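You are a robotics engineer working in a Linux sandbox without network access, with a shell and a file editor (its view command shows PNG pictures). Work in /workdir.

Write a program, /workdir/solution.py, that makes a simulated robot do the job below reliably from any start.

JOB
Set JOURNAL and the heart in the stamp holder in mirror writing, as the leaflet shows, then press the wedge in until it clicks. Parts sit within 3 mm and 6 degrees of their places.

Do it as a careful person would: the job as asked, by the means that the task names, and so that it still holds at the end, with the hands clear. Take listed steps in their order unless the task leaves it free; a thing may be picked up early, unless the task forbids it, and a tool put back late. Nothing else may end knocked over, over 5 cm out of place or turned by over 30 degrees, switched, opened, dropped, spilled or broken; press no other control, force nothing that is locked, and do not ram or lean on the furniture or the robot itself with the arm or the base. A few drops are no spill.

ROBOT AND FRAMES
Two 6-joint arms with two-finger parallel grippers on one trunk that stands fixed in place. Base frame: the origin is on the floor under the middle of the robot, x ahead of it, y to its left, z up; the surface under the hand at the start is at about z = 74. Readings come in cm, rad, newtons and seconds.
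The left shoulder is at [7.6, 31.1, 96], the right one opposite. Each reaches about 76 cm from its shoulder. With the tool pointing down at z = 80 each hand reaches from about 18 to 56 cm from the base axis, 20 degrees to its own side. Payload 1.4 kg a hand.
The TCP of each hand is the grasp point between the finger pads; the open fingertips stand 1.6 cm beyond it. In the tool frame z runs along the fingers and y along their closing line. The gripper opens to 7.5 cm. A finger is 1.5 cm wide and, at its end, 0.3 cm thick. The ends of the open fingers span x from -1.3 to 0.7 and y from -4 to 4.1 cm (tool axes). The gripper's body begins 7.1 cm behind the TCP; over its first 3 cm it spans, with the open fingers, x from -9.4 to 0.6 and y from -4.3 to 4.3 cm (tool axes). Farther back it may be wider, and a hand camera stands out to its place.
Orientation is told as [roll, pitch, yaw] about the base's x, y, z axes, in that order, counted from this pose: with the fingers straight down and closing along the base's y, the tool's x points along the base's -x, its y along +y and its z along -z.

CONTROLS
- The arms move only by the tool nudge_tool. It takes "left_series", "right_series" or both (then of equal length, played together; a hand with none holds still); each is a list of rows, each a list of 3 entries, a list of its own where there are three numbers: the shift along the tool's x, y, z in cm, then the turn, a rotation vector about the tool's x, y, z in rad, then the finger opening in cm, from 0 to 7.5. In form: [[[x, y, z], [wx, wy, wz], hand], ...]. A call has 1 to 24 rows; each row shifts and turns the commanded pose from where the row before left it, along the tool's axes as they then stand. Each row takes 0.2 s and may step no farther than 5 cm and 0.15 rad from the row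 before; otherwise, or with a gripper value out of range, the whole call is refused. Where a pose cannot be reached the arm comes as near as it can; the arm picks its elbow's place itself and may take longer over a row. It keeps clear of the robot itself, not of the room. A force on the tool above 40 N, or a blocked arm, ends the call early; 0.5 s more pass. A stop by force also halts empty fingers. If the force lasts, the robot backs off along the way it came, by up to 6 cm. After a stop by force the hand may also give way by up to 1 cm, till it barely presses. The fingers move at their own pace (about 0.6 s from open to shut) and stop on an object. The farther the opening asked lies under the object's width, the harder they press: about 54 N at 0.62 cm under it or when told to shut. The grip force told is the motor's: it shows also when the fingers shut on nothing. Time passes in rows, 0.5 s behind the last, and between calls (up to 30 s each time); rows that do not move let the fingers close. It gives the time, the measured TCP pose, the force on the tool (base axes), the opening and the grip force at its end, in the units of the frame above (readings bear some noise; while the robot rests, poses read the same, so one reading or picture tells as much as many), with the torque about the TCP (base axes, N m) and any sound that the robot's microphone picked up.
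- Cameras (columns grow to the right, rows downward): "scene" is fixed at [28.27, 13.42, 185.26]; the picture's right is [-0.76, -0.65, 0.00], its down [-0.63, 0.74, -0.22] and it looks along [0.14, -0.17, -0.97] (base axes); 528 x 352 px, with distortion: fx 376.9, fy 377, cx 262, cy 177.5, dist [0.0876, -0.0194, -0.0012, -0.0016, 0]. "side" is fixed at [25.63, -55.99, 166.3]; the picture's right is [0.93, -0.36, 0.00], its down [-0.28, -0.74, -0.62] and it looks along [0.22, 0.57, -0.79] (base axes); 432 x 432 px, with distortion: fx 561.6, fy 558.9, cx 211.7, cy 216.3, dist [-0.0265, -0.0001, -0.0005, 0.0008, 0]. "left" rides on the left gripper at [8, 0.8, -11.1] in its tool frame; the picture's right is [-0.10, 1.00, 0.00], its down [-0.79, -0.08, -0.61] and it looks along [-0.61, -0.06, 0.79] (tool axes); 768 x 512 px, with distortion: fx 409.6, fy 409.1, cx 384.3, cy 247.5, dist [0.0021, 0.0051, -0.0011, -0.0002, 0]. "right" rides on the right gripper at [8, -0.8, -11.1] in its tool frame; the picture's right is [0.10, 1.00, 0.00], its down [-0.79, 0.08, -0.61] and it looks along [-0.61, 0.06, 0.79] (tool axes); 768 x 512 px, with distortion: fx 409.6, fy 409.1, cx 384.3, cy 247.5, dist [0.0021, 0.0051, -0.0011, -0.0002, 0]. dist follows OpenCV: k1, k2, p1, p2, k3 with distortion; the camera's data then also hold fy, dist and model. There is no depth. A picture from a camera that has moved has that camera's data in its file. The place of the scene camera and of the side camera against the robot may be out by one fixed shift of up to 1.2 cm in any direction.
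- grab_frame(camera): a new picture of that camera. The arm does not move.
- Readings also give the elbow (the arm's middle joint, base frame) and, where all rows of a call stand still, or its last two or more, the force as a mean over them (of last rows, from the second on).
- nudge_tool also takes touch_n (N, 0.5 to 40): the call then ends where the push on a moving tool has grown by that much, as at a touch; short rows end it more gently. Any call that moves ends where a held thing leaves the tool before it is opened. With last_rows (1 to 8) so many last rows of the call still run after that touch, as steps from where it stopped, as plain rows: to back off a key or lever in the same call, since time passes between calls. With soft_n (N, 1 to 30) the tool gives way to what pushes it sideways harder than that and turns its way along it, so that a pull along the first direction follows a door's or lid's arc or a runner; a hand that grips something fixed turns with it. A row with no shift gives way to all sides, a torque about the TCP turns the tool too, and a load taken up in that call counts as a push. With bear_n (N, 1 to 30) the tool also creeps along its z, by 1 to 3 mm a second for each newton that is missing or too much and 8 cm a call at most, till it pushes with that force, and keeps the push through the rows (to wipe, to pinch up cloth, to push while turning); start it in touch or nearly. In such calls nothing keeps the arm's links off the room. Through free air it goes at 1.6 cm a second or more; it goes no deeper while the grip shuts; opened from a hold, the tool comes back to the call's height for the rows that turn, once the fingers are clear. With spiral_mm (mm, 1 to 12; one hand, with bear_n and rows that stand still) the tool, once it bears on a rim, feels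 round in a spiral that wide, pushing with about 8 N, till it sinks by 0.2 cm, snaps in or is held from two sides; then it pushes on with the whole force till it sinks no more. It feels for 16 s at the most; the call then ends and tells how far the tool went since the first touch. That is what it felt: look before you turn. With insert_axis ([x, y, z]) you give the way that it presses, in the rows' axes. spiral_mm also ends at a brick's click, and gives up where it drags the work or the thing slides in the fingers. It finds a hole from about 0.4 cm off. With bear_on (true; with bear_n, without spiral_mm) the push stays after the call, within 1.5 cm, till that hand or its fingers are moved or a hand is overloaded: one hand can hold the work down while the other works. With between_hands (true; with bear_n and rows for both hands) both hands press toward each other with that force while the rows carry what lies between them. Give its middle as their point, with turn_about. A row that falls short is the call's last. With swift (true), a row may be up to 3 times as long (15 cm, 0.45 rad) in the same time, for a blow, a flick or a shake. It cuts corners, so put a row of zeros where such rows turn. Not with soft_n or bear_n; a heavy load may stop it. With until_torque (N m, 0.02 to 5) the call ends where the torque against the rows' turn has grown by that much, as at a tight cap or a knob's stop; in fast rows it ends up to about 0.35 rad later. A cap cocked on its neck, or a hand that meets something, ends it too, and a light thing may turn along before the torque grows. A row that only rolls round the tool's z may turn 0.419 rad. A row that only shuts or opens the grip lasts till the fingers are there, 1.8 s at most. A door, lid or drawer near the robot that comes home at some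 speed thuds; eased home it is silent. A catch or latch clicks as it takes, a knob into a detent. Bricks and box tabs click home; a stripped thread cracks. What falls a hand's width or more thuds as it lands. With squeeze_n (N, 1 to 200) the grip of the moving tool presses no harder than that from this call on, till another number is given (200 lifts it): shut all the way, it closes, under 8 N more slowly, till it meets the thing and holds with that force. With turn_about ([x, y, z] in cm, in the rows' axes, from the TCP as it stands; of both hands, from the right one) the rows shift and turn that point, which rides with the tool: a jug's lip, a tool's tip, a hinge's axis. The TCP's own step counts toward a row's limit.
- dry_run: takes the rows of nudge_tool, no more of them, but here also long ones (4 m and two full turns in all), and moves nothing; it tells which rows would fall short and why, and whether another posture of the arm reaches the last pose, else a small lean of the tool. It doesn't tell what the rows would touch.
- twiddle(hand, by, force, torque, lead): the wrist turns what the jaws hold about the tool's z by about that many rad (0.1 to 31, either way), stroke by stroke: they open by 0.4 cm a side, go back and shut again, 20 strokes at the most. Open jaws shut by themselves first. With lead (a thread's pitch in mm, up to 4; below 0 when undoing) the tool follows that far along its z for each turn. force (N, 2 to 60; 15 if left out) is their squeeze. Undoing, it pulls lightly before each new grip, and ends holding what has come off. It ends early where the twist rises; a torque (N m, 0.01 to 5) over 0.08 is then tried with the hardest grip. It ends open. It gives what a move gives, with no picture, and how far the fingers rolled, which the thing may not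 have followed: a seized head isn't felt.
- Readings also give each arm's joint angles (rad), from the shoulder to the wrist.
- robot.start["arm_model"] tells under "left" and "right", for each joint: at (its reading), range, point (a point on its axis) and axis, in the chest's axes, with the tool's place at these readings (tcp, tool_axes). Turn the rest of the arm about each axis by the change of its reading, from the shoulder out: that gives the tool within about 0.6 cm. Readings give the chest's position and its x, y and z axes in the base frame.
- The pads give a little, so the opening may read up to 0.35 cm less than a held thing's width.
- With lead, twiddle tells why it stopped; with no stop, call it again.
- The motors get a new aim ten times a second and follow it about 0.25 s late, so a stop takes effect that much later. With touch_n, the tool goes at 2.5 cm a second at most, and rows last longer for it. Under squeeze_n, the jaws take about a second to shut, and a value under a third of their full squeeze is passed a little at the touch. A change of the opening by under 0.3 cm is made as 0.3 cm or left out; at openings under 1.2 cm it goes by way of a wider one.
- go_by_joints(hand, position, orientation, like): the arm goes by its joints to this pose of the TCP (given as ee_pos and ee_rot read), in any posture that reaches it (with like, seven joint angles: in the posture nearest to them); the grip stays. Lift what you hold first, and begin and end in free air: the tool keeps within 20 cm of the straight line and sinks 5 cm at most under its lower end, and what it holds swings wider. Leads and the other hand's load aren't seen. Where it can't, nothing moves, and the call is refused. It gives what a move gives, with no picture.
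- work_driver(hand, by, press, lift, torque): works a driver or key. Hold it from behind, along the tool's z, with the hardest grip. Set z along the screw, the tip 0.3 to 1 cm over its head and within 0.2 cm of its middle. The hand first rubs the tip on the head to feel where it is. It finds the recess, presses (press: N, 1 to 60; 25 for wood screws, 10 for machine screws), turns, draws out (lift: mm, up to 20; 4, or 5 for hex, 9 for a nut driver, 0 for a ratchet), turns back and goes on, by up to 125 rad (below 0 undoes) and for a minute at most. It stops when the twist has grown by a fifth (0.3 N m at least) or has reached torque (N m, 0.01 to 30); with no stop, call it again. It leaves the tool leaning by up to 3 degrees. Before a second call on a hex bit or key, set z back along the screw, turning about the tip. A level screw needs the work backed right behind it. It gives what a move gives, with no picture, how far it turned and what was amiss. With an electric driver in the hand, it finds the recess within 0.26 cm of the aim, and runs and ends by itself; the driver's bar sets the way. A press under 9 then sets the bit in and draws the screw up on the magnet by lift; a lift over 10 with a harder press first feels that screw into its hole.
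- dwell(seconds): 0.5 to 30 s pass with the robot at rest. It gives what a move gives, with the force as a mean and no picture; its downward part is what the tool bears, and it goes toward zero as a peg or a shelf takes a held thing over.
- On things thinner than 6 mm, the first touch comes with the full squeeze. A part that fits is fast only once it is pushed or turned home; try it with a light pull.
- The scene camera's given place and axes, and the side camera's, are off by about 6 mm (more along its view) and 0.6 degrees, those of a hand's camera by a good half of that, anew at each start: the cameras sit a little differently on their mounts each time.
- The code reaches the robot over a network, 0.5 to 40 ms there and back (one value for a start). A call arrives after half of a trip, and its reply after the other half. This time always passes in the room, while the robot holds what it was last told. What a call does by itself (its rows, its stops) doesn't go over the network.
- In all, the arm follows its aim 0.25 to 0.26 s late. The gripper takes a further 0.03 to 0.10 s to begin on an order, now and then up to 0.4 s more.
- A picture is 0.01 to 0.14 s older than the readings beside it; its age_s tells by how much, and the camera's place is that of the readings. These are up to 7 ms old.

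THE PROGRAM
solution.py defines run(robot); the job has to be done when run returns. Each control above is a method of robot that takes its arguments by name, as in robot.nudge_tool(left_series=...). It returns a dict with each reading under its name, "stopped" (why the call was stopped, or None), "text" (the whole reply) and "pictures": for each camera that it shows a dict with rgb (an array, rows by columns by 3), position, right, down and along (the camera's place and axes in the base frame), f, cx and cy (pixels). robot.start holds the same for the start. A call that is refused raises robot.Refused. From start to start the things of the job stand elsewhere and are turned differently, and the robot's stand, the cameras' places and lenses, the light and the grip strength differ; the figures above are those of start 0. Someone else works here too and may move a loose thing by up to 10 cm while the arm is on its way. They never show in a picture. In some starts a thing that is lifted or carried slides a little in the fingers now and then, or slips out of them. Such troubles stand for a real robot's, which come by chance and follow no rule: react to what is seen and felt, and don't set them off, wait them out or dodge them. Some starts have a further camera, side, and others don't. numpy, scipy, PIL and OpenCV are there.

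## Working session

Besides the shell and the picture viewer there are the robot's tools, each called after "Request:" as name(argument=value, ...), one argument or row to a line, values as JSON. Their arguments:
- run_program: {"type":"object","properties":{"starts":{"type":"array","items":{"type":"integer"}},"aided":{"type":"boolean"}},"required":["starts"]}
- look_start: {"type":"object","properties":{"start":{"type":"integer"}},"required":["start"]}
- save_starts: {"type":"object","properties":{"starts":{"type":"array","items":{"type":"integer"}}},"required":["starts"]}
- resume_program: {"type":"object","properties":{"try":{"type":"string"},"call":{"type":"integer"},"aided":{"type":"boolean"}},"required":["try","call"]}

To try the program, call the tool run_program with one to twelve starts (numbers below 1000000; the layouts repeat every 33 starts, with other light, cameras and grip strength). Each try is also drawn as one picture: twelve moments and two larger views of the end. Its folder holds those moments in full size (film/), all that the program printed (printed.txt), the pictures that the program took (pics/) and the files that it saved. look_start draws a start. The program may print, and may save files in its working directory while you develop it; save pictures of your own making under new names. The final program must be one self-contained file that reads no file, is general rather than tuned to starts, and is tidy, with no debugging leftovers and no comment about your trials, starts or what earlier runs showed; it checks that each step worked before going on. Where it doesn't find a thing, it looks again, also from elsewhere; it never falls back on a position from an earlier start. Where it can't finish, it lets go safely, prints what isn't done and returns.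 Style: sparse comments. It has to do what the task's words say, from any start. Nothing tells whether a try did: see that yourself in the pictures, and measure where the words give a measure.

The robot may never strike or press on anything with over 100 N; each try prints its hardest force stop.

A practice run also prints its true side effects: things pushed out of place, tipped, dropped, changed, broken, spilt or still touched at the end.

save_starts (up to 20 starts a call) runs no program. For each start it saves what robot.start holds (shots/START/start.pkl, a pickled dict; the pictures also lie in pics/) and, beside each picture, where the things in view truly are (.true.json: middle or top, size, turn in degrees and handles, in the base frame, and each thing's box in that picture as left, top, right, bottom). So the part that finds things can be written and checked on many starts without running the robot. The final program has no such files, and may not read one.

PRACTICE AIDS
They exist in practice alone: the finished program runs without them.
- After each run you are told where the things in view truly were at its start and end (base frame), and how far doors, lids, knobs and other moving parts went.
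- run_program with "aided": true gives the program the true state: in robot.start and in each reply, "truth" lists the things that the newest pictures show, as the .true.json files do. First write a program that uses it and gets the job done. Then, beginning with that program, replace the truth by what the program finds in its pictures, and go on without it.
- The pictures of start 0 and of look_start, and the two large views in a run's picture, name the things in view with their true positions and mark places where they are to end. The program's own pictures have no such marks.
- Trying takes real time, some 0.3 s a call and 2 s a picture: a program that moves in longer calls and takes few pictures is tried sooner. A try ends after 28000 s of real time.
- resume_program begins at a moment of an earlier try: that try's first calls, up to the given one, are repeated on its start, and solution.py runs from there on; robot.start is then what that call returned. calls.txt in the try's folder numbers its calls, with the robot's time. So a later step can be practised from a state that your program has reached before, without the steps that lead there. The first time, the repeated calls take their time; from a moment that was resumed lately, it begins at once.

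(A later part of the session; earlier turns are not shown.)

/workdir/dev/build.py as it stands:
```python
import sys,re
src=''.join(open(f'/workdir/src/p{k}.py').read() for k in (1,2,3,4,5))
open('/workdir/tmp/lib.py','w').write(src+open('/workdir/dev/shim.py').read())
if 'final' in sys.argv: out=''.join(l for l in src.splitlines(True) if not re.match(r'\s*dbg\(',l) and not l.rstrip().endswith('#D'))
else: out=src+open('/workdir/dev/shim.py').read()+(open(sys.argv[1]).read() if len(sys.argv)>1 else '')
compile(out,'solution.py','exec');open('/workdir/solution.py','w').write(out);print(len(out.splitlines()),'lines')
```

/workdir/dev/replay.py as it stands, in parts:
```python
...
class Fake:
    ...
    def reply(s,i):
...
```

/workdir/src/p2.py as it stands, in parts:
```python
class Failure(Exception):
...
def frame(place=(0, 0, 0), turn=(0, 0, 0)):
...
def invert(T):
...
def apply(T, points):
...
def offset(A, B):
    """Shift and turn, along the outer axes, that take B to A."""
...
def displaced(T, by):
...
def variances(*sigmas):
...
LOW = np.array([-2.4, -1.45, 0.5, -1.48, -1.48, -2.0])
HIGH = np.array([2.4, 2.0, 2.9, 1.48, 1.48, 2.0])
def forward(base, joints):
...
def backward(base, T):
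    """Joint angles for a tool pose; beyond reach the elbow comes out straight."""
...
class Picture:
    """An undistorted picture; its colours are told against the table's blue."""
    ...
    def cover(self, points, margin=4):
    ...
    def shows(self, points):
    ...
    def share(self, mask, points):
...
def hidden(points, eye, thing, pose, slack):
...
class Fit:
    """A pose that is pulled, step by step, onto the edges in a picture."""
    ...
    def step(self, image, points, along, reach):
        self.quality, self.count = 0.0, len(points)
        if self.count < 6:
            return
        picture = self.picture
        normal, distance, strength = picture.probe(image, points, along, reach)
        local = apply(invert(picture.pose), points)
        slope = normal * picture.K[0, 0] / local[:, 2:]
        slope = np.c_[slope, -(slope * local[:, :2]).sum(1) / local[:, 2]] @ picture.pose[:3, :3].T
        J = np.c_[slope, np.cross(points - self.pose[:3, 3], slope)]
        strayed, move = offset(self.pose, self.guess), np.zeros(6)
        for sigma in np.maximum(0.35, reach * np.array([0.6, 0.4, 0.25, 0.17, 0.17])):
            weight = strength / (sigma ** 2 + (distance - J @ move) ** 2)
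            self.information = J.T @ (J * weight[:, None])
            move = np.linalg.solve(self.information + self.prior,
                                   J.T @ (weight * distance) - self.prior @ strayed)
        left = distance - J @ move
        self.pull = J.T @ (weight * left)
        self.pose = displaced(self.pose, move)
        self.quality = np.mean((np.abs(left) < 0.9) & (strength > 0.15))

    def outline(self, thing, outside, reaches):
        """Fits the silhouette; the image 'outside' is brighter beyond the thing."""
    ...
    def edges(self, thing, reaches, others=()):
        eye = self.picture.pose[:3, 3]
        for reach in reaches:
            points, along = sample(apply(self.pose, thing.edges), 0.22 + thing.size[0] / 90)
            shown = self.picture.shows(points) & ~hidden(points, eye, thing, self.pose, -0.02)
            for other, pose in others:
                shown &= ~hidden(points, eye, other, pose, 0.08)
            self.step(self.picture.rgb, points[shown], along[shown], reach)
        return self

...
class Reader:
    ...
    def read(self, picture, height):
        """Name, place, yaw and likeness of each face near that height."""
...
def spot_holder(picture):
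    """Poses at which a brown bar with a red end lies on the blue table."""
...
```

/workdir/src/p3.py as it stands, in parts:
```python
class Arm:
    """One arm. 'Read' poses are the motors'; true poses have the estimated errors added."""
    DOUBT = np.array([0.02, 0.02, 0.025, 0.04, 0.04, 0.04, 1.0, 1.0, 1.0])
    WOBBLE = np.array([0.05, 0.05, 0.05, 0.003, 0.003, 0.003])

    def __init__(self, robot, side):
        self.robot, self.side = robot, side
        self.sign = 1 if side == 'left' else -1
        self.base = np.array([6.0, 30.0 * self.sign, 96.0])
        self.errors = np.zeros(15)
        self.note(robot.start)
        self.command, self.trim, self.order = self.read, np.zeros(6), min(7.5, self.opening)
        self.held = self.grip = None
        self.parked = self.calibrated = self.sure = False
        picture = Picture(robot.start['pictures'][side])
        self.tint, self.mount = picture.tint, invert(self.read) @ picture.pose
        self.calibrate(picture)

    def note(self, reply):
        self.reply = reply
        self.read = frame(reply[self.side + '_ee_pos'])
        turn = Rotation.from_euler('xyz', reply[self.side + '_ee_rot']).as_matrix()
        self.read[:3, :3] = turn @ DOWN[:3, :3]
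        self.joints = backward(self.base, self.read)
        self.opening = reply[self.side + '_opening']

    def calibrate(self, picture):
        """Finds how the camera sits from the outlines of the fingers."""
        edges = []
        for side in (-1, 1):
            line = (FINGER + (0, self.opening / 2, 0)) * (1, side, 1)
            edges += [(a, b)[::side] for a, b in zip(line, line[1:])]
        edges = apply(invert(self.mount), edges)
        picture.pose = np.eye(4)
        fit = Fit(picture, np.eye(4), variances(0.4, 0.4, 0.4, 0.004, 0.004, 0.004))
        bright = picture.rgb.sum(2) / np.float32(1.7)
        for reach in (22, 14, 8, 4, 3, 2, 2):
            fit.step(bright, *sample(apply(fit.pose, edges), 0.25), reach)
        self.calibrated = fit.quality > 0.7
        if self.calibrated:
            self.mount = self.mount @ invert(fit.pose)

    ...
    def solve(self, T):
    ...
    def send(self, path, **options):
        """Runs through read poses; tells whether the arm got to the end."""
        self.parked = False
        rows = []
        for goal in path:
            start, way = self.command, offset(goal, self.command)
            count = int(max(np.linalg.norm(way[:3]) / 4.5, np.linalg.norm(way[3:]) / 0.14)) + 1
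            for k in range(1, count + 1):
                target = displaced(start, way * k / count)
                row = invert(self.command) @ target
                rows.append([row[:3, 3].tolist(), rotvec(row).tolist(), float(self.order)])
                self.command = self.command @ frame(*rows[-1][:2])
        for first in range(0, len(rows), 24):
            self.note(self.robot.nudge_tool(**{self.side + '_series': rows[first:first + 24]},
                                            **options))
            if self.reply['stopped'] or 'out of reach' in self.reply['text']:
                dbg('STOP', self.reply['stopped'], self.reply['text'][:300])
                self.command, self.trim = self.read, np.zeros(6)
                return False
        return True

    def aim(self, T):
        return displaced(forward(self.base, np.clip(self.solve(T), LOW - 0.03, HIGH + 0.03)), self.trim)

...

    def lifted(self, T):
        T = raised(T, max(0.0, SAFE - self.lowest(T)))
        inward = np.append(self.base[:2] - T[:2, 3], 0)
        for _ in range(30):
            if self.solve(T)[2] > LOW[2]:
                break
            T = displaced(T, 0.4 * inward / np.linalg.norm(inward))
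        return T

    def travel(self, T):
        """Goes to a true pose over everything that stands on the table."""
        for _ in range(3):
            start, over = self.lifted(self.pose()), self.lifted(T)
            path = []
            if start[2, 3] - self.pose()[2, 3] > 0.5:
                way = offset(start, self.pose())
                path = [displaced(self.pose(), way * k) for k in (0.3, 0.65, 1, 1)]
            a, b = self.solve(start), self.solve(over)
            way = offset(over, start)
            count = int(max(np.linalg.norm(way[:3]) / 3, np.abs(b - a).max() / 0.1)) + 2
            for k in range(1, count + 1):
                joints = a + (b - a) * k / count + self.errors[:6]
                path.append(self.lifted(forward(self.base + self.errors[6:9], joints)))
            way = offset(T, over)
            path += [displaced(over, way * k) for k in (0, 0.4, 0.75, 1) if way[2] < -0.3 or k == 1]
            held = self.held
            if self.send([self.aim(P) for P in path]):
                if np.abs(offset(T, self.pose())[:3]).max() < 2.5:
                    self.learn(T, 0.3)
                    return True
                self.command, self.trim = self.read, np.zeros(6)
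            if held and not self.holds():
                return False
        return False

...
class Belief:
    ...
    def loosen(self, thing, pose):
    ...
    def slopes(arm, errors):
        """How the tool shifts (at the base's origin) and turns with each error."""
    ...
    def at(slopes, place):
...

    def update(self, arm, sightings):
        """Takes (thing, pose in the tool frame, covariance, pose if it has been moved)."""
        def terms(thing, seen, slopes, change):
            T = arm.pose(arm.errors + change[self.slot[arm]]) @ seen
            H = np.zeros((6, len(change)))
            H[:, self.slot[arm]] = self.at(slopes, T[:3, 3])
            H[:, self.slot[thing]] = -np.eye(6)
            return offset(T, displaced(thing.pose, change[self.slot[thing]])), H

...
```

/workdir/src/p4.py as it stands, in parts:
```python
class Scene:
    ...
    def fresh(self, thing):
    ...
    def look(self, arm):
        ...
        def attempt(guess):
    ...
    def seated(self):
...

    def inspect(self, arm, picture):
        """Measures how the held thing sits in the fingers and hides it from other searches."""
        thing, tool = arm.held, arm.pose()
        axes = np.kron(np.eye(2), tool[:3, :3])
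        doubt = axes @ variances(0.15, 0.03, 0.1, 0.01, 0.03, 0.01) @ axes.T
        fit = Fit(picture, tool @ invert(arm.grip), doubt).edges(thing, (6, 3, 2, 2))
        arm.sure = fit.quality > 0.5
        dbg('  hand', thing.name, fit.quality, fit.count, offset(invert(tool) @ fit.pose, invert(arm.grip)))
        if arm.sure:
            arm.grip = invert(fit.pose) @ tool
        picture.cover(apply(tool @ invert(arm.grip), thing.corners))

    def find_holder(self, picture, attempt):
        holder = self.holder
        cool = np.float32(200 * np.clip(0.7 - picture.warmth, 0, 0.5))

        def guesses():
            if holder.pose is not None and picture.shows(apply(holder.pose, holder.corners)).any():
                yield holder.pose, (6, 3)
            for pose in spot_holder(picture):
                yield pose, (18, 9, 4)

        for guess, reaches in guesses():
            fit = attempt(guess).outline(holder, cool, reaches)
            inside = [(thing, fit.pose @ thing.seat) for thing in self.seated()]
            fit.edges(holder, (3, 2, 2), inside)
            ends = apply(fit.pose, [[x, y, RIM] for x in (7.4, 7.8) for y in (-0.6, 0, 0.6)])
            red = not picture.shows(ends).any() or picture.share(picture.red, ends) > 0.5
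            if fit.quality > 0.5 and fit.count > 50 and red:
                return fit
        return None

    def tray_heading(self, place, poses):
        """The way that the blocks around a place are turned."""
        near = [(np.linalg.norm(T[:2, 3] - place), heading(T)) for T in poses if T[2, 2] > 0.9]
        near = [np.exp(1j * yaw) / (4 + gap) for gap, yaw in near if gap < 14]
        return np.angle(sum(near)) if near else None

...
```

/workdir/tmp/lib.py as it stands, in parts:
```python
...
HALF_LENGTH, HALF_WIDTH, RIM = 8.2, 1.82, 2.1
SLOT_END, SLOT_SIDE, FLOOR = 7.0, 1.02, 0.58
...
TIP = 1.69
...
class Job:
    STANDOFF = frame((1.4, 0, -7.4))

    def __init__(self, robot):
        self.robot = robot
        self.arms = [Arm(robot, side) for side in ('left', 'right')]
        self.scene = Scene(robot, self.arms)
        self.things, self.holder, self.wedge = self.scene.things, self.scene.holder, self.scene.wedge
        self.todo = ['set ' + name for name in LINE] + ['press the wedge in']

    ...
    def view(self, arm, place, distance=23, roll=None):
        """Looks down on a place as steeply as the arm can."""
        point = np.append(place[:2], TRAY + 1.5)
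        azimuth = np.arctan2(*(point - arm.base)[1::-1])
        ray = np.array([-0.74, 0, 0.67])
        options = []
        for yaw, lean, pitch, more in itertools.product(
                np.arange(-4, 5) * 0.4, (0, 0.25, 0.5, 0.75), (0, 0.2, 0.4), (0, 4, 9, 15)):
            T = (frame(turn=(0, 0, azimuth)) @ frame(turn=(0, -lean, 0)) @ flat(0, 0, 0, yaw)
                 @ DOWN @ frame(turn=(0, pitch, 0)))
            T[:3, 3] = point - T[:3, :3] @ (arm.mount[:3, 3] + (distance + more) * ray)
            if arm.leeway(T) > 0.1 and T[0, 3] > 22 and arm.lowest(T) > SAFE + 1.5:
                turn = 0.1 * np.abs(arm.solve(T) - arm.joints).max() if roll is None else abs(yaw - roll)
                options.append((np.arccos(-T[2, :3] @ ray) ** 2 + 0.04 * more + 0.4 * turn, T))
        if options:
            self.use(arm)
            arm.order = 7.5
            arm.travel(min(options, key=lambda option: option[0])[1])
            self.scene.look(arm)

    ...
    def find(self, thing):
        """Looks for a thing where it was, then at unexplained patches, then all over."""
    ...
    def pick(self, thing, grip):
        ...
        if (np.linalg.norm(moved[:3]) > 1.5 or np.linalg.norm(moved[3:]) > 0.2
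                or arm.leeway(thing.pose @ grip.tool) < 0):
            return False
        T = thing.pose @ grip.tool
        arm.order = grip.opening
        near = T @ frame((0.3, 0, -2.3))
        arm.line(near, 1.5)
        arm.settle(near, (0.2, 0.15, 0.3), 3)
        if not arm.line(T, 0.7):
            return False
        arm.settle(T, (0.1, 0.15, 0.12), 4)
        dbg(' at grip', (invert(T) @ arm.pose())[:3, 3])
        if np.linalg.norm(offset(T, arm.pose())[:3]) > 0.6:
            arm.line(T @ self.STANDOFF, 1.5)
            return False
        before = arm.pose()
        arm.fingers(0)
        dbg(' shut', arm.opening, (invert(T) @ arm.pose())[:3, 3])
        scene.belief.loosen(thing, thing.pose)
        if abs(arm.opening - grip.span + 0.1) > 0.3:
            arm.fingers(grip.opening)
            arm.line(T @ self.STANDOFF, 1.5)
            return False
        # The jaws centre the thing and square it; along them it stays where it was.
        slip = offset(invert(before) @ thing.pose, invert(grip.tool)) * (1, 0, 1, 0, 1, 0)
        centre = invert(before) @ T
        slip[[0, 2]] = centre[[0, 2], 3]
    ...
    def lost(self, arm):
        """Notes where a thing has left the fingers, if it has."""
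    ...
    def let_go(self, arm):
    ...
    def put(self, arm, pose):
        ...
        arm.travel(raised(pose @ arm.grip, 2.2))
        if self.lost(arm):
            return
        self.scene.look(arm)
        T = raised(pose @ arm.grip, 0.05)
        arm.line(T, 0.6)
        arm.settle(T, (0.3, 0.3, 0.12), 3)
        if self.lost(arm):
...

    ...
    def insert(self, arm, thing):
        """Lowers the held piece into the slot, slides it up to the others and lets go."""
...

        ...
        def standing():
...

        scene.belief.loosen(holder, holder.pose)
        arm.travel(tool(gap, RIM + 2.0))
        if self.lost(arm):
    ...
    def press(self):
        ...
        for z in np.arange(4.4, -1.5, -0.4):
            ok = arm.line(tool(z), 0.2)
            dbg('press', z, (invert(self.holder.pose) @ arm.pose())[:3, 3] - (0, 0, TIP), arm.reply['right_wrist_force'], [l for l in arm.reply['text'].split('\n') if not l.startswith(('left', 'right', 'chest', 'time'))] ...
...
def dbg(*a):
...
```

View /workdir/tmp/a.png

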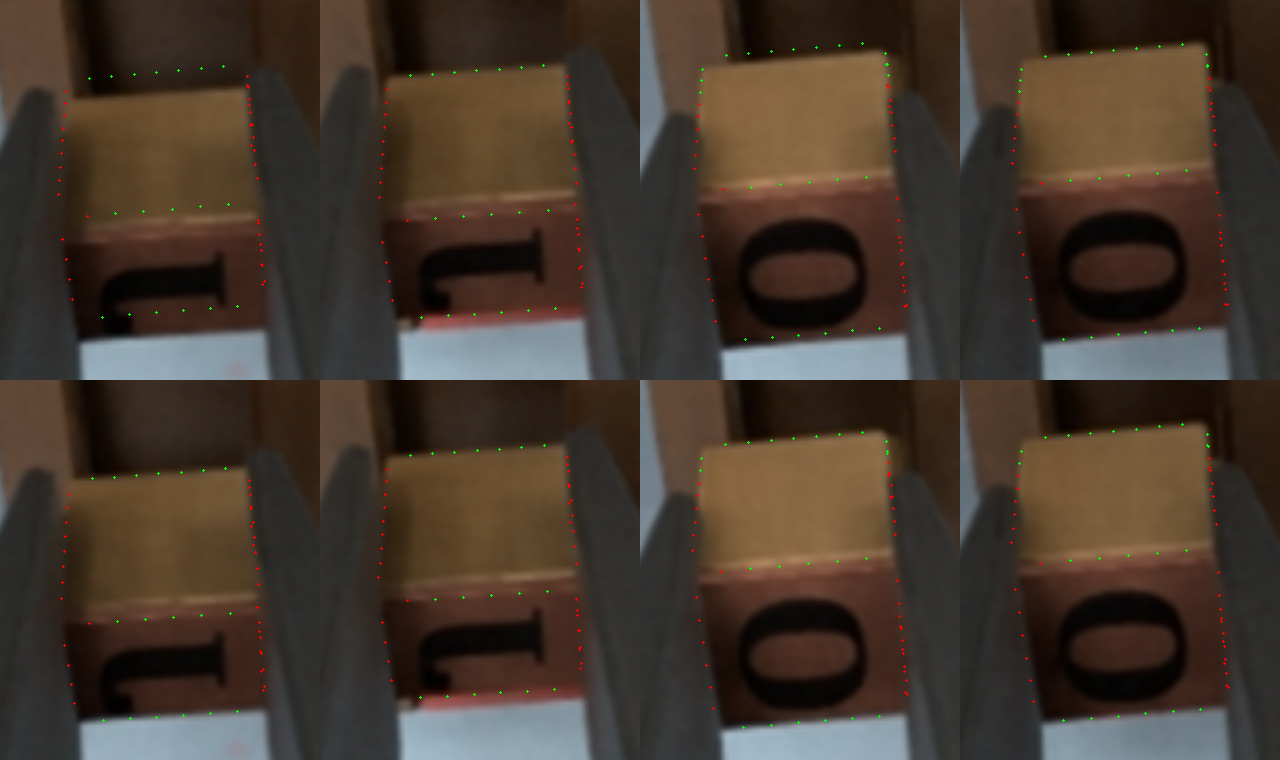

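```bash
cd /workdir; cat > dev/ed.py <<'E'
def sub(k,old,new):
    p=f'/workdir/src/p{k}.py';s=open(p).read();assert s.count(old)==1,(k,s.count(old),old[:60]);open(p,'w').write(s.replace(old,new))
def span(k,a,b,new):
    p=f'/workdir/src/p{k}.py';s=open(p).read();assert s.count(a)==1,(k,s.count(a),a);i=s.index(a);j=s.index(b,i+1) if b else len(s);open(p,'w').write(s[:i]+new+s[j:])
E
python - <<'E'
import sys;sys.path.insert(0,'dev')
from ed import *
span(3,"    WOBBLE =","    def calibrate",'''    WOBBLE = np.array([0.05, 0.05, 0.05, 0.003, 0.003, 0.003])
    PLAY = np.array([2.7, 8.5, 5.0, 5.0, 4.0, 3.8]) / 1000

    def __init__(self, robot, side):
        self.robot, self.side = robot, side
        self.sign = 1 if side == 'left' else -1
        self.base = np.array([6.0, 30.0 * self.sign, 96.0])
        self.errors, self.play = np.zeros(15), self.PLAY
        self.note(robot.start)
        self.command, self.order = self.read, min(7.5, self.opening)
        self.held = self.grip = self.release = None
        self.parked = self.calibrated = self.sure = False
        picture = Picture(robot.start['pictures'][side])
        self.tint, self.mount = picture.tint, invert(self.read) @ picture.pose
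        self.calibrate(picture)

    def note(self, reply):
        self.reply, sign = reply, self.sign
        swing, shoulder, _, elbow, wrist, side, roll = reply[self.side + '_joint angles']
        self.joints = np.array([-sign * swing, shoulder, elbow, wrist, sign * (side - np.pi / 2),
                                -sign * roll])
        self.read = forward(self.base, self.joints)
        self.opening = reply[self.side + '_opening']

''')
sub(3,"""                dbg('STOP', self.reply['stopped'], self.reply['text'][:300])
                self.command, self.trim = self.read, np.zeros(6)
""","""                dbg('STOP', self.reply['stopped'], self.reply['text'][:300])
                self.command = self.read
""")
span(3,"    def aim(self","    def lifted",'''    def follow(self, poses, free=True, **options):
        """Runs through true poses, each joint told ahead by what its friction holds it back."""
        joints = [self.joints] + [np.clip(self.solve(T), LOW - 0.03, HIGH + 0.03) for T in poses]
        ways = [np.clip((joints[k] - joints[max(0, k - 4)]) / 0.002, -1, 1) for k in range(len(joints))]
        path = [forward(self.base, q + self.play * way) for q, way in zip(joints[1:], ways[1:])]
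        if not self.send(path, **options):
            return False
        if free:
            short = joints[-1] - self.joints
            small = np.clip(short, -0.005, 0.005)
            self.command = forward(self.base, backward(self.base, self.command) - 0.9 * short + 0.55 * small)
            self.play = np.clip(self.play + 0.08 * ways[-1] * small, 0.3 * self.PLAY, 2.5 * self.PLAY)
        return True

    def line(self, T, pace=1.0, free=True, **options):
        """Goes straight to a true pose, by about pace cm a row and slower at the end."""
        start = self.pose()
        way = offset(T, start)
        count = int(np.linalg.norm(way[:3]) / pace) + 1
        parts = list((np.arange(count) + 1) / count)
        if count > 1:
            parts.insert(-1, 1 - 0.3 / count)
        return self.follow([displaced(start, way * part) for part in parts], free, **options)

    def settle(self, T, within, tries=4):
        """Corrects until the tool is that near T, along the tool's axes."""
        for left in range(tries, -1, -1):
            if (np.abs((invert(T) @ self.pose())[:3, 3]) < within).all():
                return True
            if not left or not self.line(T):
                return False

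''')
span(3,"            held = self.held\n","            if held and not",'''            held = self.held
            if self.follow(path) and np.abs(offset(T, self.pose())[:3]).max() < 1.5:
                return True
''')

sub(2,"        self.quality, self.count = 0.0, len(points)\n","        self.quality, self.count = 0.0, len(points)\n        self.along, self.agree = along, np.zeros(len(points), bool)\n")
sub(2,"        self.quality = np.mean((np.abs(left) < 0.9) & (strength > 0.15))","        self.agree = (np.abs(left) < 0.9) & (strength > 0.15)\n        self.quality = self.agree.mean()")
sub(2,"0.22 + thing.size[0] / 90","0.2 + thing.size[0] / 130")
span(4,"    def inspect(self","    def find_holder",'''    def inspect(self, arm, picture):
        """Measures how the held thing sits in the fingers and hides it from other searches."""
        thing, tool = arm.held, arm.pose()
        axes = np.kron(np.eye(2), tool[:3, :3])
        tight = 0.05 if thing is self.holder else 0.005
        doubt = axes @ variances(0.2, 0.02, 0.015, tight, tight, tight) @ axes.T
        fit = Fit(picture, tool @ invert(arm.grip), doubt).edges(thing, (8, 4, 2, 2))
        arm.sure = fit.quality > 0.5
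        dbg('  hand', thing.name, fit.quality, fit.count, offset(invert(tool) @ fit.pose, invert(arm.grip)))
        if arm.sure:
            arm.grip = invert(fit.pose) @ tool
        picture.cover(apply(tool @ invert(arm.grip), thing.corners), 2)

''')
span(4,"        def guesses():","    def tray_heading",'''        def guesses():
            if holder.pose is not None:
                yield holder.pose
            yield from spot_holder(picture)

        for guess in guesses():
            fit = attempt(guess).outline(holder, cool, (18, 9, 4))
            inside = [(thing, fit.pose @ thing.seat) for thing in self.seated()]
            fit.edges(holder, (3, 2, 2), inside)
            ends = fit.agree[np.abs(fit.along @ fit.pose[:3, 1]) > 1]
            spots = apply(fit.pose, [[x, y, RIM] for x in (7.5, 7.9) for y in (-0.6, 0, 0.6)])
            spots = spots[picture.shows(spots)]
            for thing, pose in inside:
                spots = spots[~hidden(spots, picture.pose[:3, 3], thing, pose, 0.3)]
            red = len(spots) < 3 or picture.share(picture.red, spots) > 0.4
            if fit.count > 10: dbg('   holder', fit.quality, fit.count, 'ends', ends.sum(), len(ends), red)  #D
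            if fit.quality > 0.45 and fit.count > 35 and red and (len(ends) < 8 or ends.mean() > 0.3):
                return fit
        return None

''')
sub(3,"    def update(self, arm, sightings):",'''    def vagueness(self, thing, arm):
        """How ill the thing's place on the table is known from this arm's tool, in cm."""
        H = np.zeros((6, len(self.cover)))
        H[:, self.slot[arm]] = self.at(self.slopes(arm, arm.errors), thing.pose[:3, 3])
        H[:, self.slot[thing]] = -np.eye(6)
        return np.sqrt(np.trace((H @ self.cover @ H.T)[:2, :2]))

    def update(self, arm, sightings):''')
sub(5,"STANDOFF = frame((1.4, 0, -7.4))","STANDOFF = frame((-0.8, 0, -7.2))")
sub(5,"ray = np.array([-0.74, 0, 0.67])","ray = np.array([-0.39, 0, 0.92])")
sub(5,"(0, 0.25, 0.5, 0.75), (0, 0.2, 0.4), (0, 4, 9, 15))","(0, 0.2, 0.4, 0.6), (-0.2, 0, 0.2), (0, 4, 9, 15))")
sub(5,"            arm.order = 7.5\n            arm.travel(min","            arm.order = arm.order if arm.held else 7.5\n            arm.travel(min")
sub(5,"        if not arm.line(T, 0.7):","        if not arm.line(T, 0.7, False):")
sub(5,"""        arm.settle(T, (0.1, 0.15, 0.12), 4)
        dbg(' at grip', (invert(T) @ arm.pose())[:3, 3])
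        if np.linalg.norm(offset(T, arm.pose())[:3]) > 0.6:
            arm.line(T @ self.STANDOFF, 1.5)
            return False
""","""        if np.linalg.norm(offset(T, arm.pose())[:3]) > 0.6:
            dbg(' blocked', (invert(T) @ arm.pose())[:3, 3])
            arm.line(T @ self.STANDOFF, 1.5)
            return False
        arm.settle(T, (0.12, 0.15, 0.12), 3)
        dbg(' at grip', (invert(T) @ arm.pose())[:3, 3])
""")
sub(5,"        arm.line(T, 0.6)\n        arm.settle(T, (0.3, 0.3, 0.12), 3)","        arm.line(T, 0.6, False)\n        arm.settle(T, (0.3, 0.3, 0.15), 1)")
span(5,"        scene.belief.loosen(holder, holder.pose)\n        arm.travel(tool(gap","        if self.lost(arm):\n            return\n        self.let_go(arm)",'''        for attempt in range(6):
            # From here the end of the holder on the camera's side is in the picture.
            lookout = np.sign((seat @ arm.grip)[0, 0]) * 3.6 - (seat @ arm.grip)[0, 3]
            scene.belief.loosen(holder, holder.pose)
            arm.travel(tool(-lookout, RIM + 2.6))
            if self.lost(arm):
                return
            scene.look(arm)
            dbg('INSERT', thing.name, standing(), scene.belief.vagueness(holder, arm))
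            if not scene.fresh(holder) or scene.belief.vagueness(holder, arm) > 0.3:
                self.find(holder)
                continue
            arm.line(tool(gap, RIM + 1.8), 1.5)
            arm.settle(tool(gap, RIM + 1.8), (0.15, 0.15, 0.3), 2)
            arm.line(tool(gap, RIM + 0.65), 0.4)
            if self.lost(arm):
                return
            pre = standing()  #D
            scene.look(arm)
            dbg('  hover', pre[:3], standing())
            arm.line(tool(gap, RIM + 0.25), 0.2)
            dbg('  low', standing())
            arm.settle(tool(gap, RIM + 0.2), (0.2, 0.06, 0.3), 3)
            for _ in range(4):
                arm.line(tool(gap, RIM - 0.45), 0.25, False)
                dbg('  down', standing(), arm.reply[arm.side + '_wrist_force'])
                if standing()[2] < RIM - 0.25:
                    break
            else:
                scene.look(arm)
                dbg('  stuck', standing())
                continue
            break
        else:
            raise Failure(f'the {thing.name} does not go into the slot')
        depth = max(FLOOR + 0.05, RIM + 0.22 - (arm.grip[2, 3] - TIP))
        arm.line(tool(gap, depth), 0.3, False)
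        dbg('  deep', standing(), depth)
        for _ in range(3 if gap else 0):
            arm.line(tool(-0.15, depth), 0.2, False)
            if standing()[0] > 0.05:
                break
        dbg('  slid', standing(), arm.reply[arm.side + '_wrist_force'])
''')
sub(5,"ok = arm.line(tool(z), 0.2)","ok = arm.line(tool(z), 0.5, False)")
E
python dev/build.py
```

```text
1456 lines
```

Request:
run_program(
  starts=[8],
)

```text
start 8: the program ran to its end; ended at 148 s after 93 calls; force stops 0; side effects: none; picture: runs/011_start8/film.png
truly, at the start (base frame, cm): stamp holder middle [51.2, 0.3, 75.0], turned -165.0 degrees; letter j block middle [50.6, 14.1, 75.6], turned -89.0 degrees; letter o block middle [44.6, 14.0, 75.6], turned -89.0 degrees; letter u block middle [38.5, -11.0, 75.6], turned -99.0 degrees; letter r block middle [44.4, -11.9, 75.6], turned -99.0 degrees; letter n block middle [44.4, 19.5, 75.6], turned -89.0 degrees; letter a block middle [50.3, 25.1, 75.6], turned -89.0 degrees; letter l block middle [44.3, 25.0, 75.6], turned -89.0 degrees; heart block middle [37.6, -16.4, 75.6], turned -99.0 degrees; locking wedge middle [36.7, -21.8, 75.5], turned -99.0 degrees; white type tray middle [40.5, -16.9, 74.4], turned -99.0 degrees; grey type tray middle [47.4, 19.5, 74.4], turned -89.0 degrees; letter s block middle [43.5, -17.4, 75.6], turned -99.0 degrees; letter e block middle [50.4, 19.6, 75.6], turned -89.0 degrees; letter t block middle [42.6, -22.8, 75.6], turned -99.0 degrees
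truly, at the end (base frame, cm): stamp holder middle [27.5, -1.4, 75.0], turned -90.0 degrees; letter j block middle [27.5, -7.8, 76.2], turned -90.0 degrees; letter o block middle [27.5, -6.2, 76.2], turned -91.0 degrees; letter u block middle [27.5, -4.5, 76.2], turned -90.0 degrees; letter r block middle [44.4, -11.9, 75.6], turned -99.0 degrees; letter n block middle [44.4, 19.5, 75.6], turned -89.0 degrees; letter a block middle [50.3, 25.1, 75.6], turned -89.0 degrees; letter l block middle [44.3, 25.0, 75.6], turned -89.0 degrees; heart block middle [37.6, -16.4, 75.6], turned -99.0 degrees; locking wedge middle [36.7, -21.8, 75.5], turned -99.0 degrees; letter t block middle [42.6, -22.8, 75.6], turned -99.0 degrees; white type tray middle [40.5, -16.9, 74.4], turned -99.0 degrees; letter s block middle [43.5, -17.4, 75.6], turned -99.0 degrees; grey type tray middle [47.4, 19.5, 74.4], turned -89.0 degrees; letter e block middle [50.4, 19.6, 75.6], turned -89.0 degrees
stopped: cannot get hold of the U
not done: set U, set R, set N, set A, set L, set heart, press the wedge in
calls 94 real 87
```

```bash
cd /workdir; wc -l src/*.py; cat runs/011_start8/dbg.txt | cut -c1-220 | tail -120
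```

```text
   84 src/p1.py
  424 src/p2.py
  274 src/p3.py
  179 src/p4.py
  468 src/p5.py
 1429 total
  3 marks [(array([ 33., -47.]), 14), (array([ 43., -24.]), 3), (array([ 44., -19.]), 3), (array([ 38., -18.]), 3), (array([ 45., -13.]), 3), (array([ 39., -12.]), 4), (array([51., -1.]), 51), (array([45., 13.]), 6), (ar
  5    holder 0.74 186 ends 19 19 True
  5  look left ho0.7 O0.9 N1.0 A0.8 E0.9 L0.9 J0.8 [] w [ 0. -0. -0.]
  7    holder 0.93 42 ends 13 16 True
  7  look left ho0.9 N0.9 A0.8 E0.8 J0.7 [] w [-0.02  0.   -0.03]
  9    holder 1.00 19 ends 0 0 True
  9  look left O0.8 N0.7 A0.9 L0.8 E0.7 J0.6 [] w [-0.02  0.03 -0.01]
 12    holder 0.77 92 ends 27 28 True
 12  look right ho0.8 he0.8 U0.9 R0.8 T0.7 S0.7 [] w [-0. -0. -0.]
 14    holder 0.40 187 ends 0 0 True
 14  look right he0.8 R0.8 T0.8 S0.8 U0.7 we0.9 [] w [-0.01  0.03  0.02]
 16    holder 0.73 109 ends 23 28 True
 16  look right ho0.7 he0.8 R0.8 U0.7 S0.7 we0.8 [] w [-0.01  0.   -0.03]
 16 PICK holder right [51.35  0.64 73.96] -2.86 tilt 0.35 span 3.64 at [ 0.44 -0.    2.36]
 18    holder 0.49 293 ends 17 27 True
 18  look right ho0.5 O0.9 J0.8 E0.8 [] w [ 0.06 -0.01  0.03]
 21  at grip [-0.04  0.06 -0.1 ]
 22  shut 3.54 [ 0.05 -0.07 -0.04]
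 22 PUT holder [28.  0. 74.] -1.57
 24   hand holder 0.53 275 [ 0.01  0.   -0.02  0.01 -0.01 -0.  ]
 24  look right  [] w [0. 0. 0.]
 29    holder 0.80 273 ends 18 23 True
 29  look right ho0.8 [] w [ 0.   -0.    0.01]
 29 PICK J left [50.79 14.56 74.41] -1.54 tilt 0.00 span 1.80 at [-0.7   0.    3.09]
 32    holder 0.70 255 ends 27 28 True
 32  look left ho0.7 O1.0 J0.9 [] w [0.   0.01 0.01]
 34  at grip [ 0.08 -0.05  0.12]
 35  shut 1.70 [ 0.1  -0.09  0.09]
 37   hand J 0.83 23 [-0.19  0.   -0.01  0.    0.01 -0.  ]
 37    holder 0.61 203 ends 27 49 True
 37  look left ho0.6 [] w [-0.    0.   -0.01]
 37 INSERT J [-9.58  0.13  4.65 -0.   -0.    0.01] 0.05
 40   hand J 0.96 23 [ 0.01  0.   -0.    0.    0.   -0.  ]
 40    holder 0.91 128 ends 0 0 True
 40  look left ho0.9 U0.9 [] w [0.   0.03 0.03]
 40   hover [-0.62  0.05  2.75] [-0.63  0.16  2.64 -0.01  0.01  0.  ]
 41   low [-0.58  0.04  2.27 -0.    0.    0.  ]
 42   down [-0.73 -0.12  1.47 -0.01  0.01 -0.  ] [-0.9, 1.1, 0.6]
 43   deep [-0.63 -0.07  1.14 -0.    0.   -0.  ] 1.06
 45   slid [ 0.13  0.06  1.22  0.   -0.   -0.  ] [2.6, -2.7, 0.3]
 49    holder 0.83 129 ends 11 11 True
 49  look left ho0.8 U0.8 R0.8 S0.7 ['J'] w [0.03 0.06 0.02]
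 49 sits J [ 0.18 -0.03 -0.12 -0.02  0.    0.01]
 49 PICK O left [44.88 14.4  74.4 ] -1.55 tilt 0.00 span 1.80 at [-0.44  0.    3.09]
 51    holder 0.82 186 ends 28 28 True
 51  look left ho0.8 O0.9 [] w [-0.02 -0.04 -0.02]
 53  at grip [-0.02  0.02 -0.04]
 54  shut 1.70 [-0.   -0.01  0.03]
 56   hand O 0.61 28 [-0.17  0.   -0.01  0.    0.01 -0.  ]
 56    holder 0.51 170 ends 18 37 True
 56  look left ho0.5 [] w [ 0. -0.  0.]
 56 INSERT O [-8.21 -0.01  4.69  0.    0.01  0.01] 0.05
 59   hand O 0.71 28 [ 0.01 -0.   -0.01 -0.    0.   -0.  ]
 59    holder 0.87 131 ends 6 6 True
 59  look left ho0.9 U0.9 [] w [-0.05  0.04  0.01]
 59   hover [-0.49  0.03  2.68] [-0.23  0.07  2.64 -0.01  0.    0.  ]
 60   low [-0.54 -0.02  2.34 -0.   -0.    0.  ]
 61   down [-0.4   0.13  1.74 -0.    0.    0.  ] [-1.3, 2.8, -0.5]
 62   deep [-0.34  0.06  1.12  0.   -0.   -0.  ] 0.89
 65   slid [ 0.03  0.03  1.13 -0.    0.    0.  ] [1.0, -0.1, 1.5]
 69    holder 0.69 140 ends 11 11 True
 69  look left ho0.7 U0.8 R0.8 S0.7 ['J', 'O'] w [-0.    0.02  0.01]
 69 sits O [ 0.    0.   -0.04 -0.02  0.    0.01]
 69 PICK U right [ 38.56 -10.77  74.42] -1.73 tilt 0.00 span 1.80 at [0.08 0.   3.09]
 72    holder 0.64 254 ends 22 23 True
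 72  look right ho0.6 U0.9 R0.8 ['J', 'O'] w [-0.02 -0.02 -0.01]
 76  at grip [0.03 0.1  0.02]
 77  shut 1.70 [ 0.04  0.   -0.01]
 79   hand U 0.83 35 [-0.07 -0.03 -0.01  0.    0.01 -0.  ]
 79    holder 0.73 171 ends 39 46 True
 79  look right ho0.7 ['J', 'O'] w [0.   0.   0.01]
 79 INSERT U [ 0.16 -0.06  4.81  0.01 -0.01 -0.  ] 0.05
 82   hand U 0.53 36 [ 0.06  0.   -0.01  0.    0.01  0.  ]
 82    holder 0.70 164 ends 42 48 True
 82  look right ho0.7 ['J'] w [-0.01 -0.02  0.  ]
 82   hover [-0.5   0.01  2.77] [-0.48  0.07  2.77  0.   -0.01  0.  ]
 83   low [-0.33 -0.03  2.23 -0.   -0.   -0.  ]
 84   down [-0.54 -0.04  1.76  0.   -0.   -0.  ] [-0.4, -0.5, 0.8]
 85   deep [-0.52  0.04  1.06  0.    0.   -0.  ] 0.96
 88   slid [-0.01  0.01  1.09 -0.    0.01  0.  ] [-1.0, 0.7, 1.5]
 92    holder 0.72 322 ends 35 51 True
 92  look right ho0.7 ['J', 'O', 'U'] w [-0.   -0.   -0.01]
 92 sits U [-0.47 -0.03  0.03 -0.   -0.01  0.01]
```

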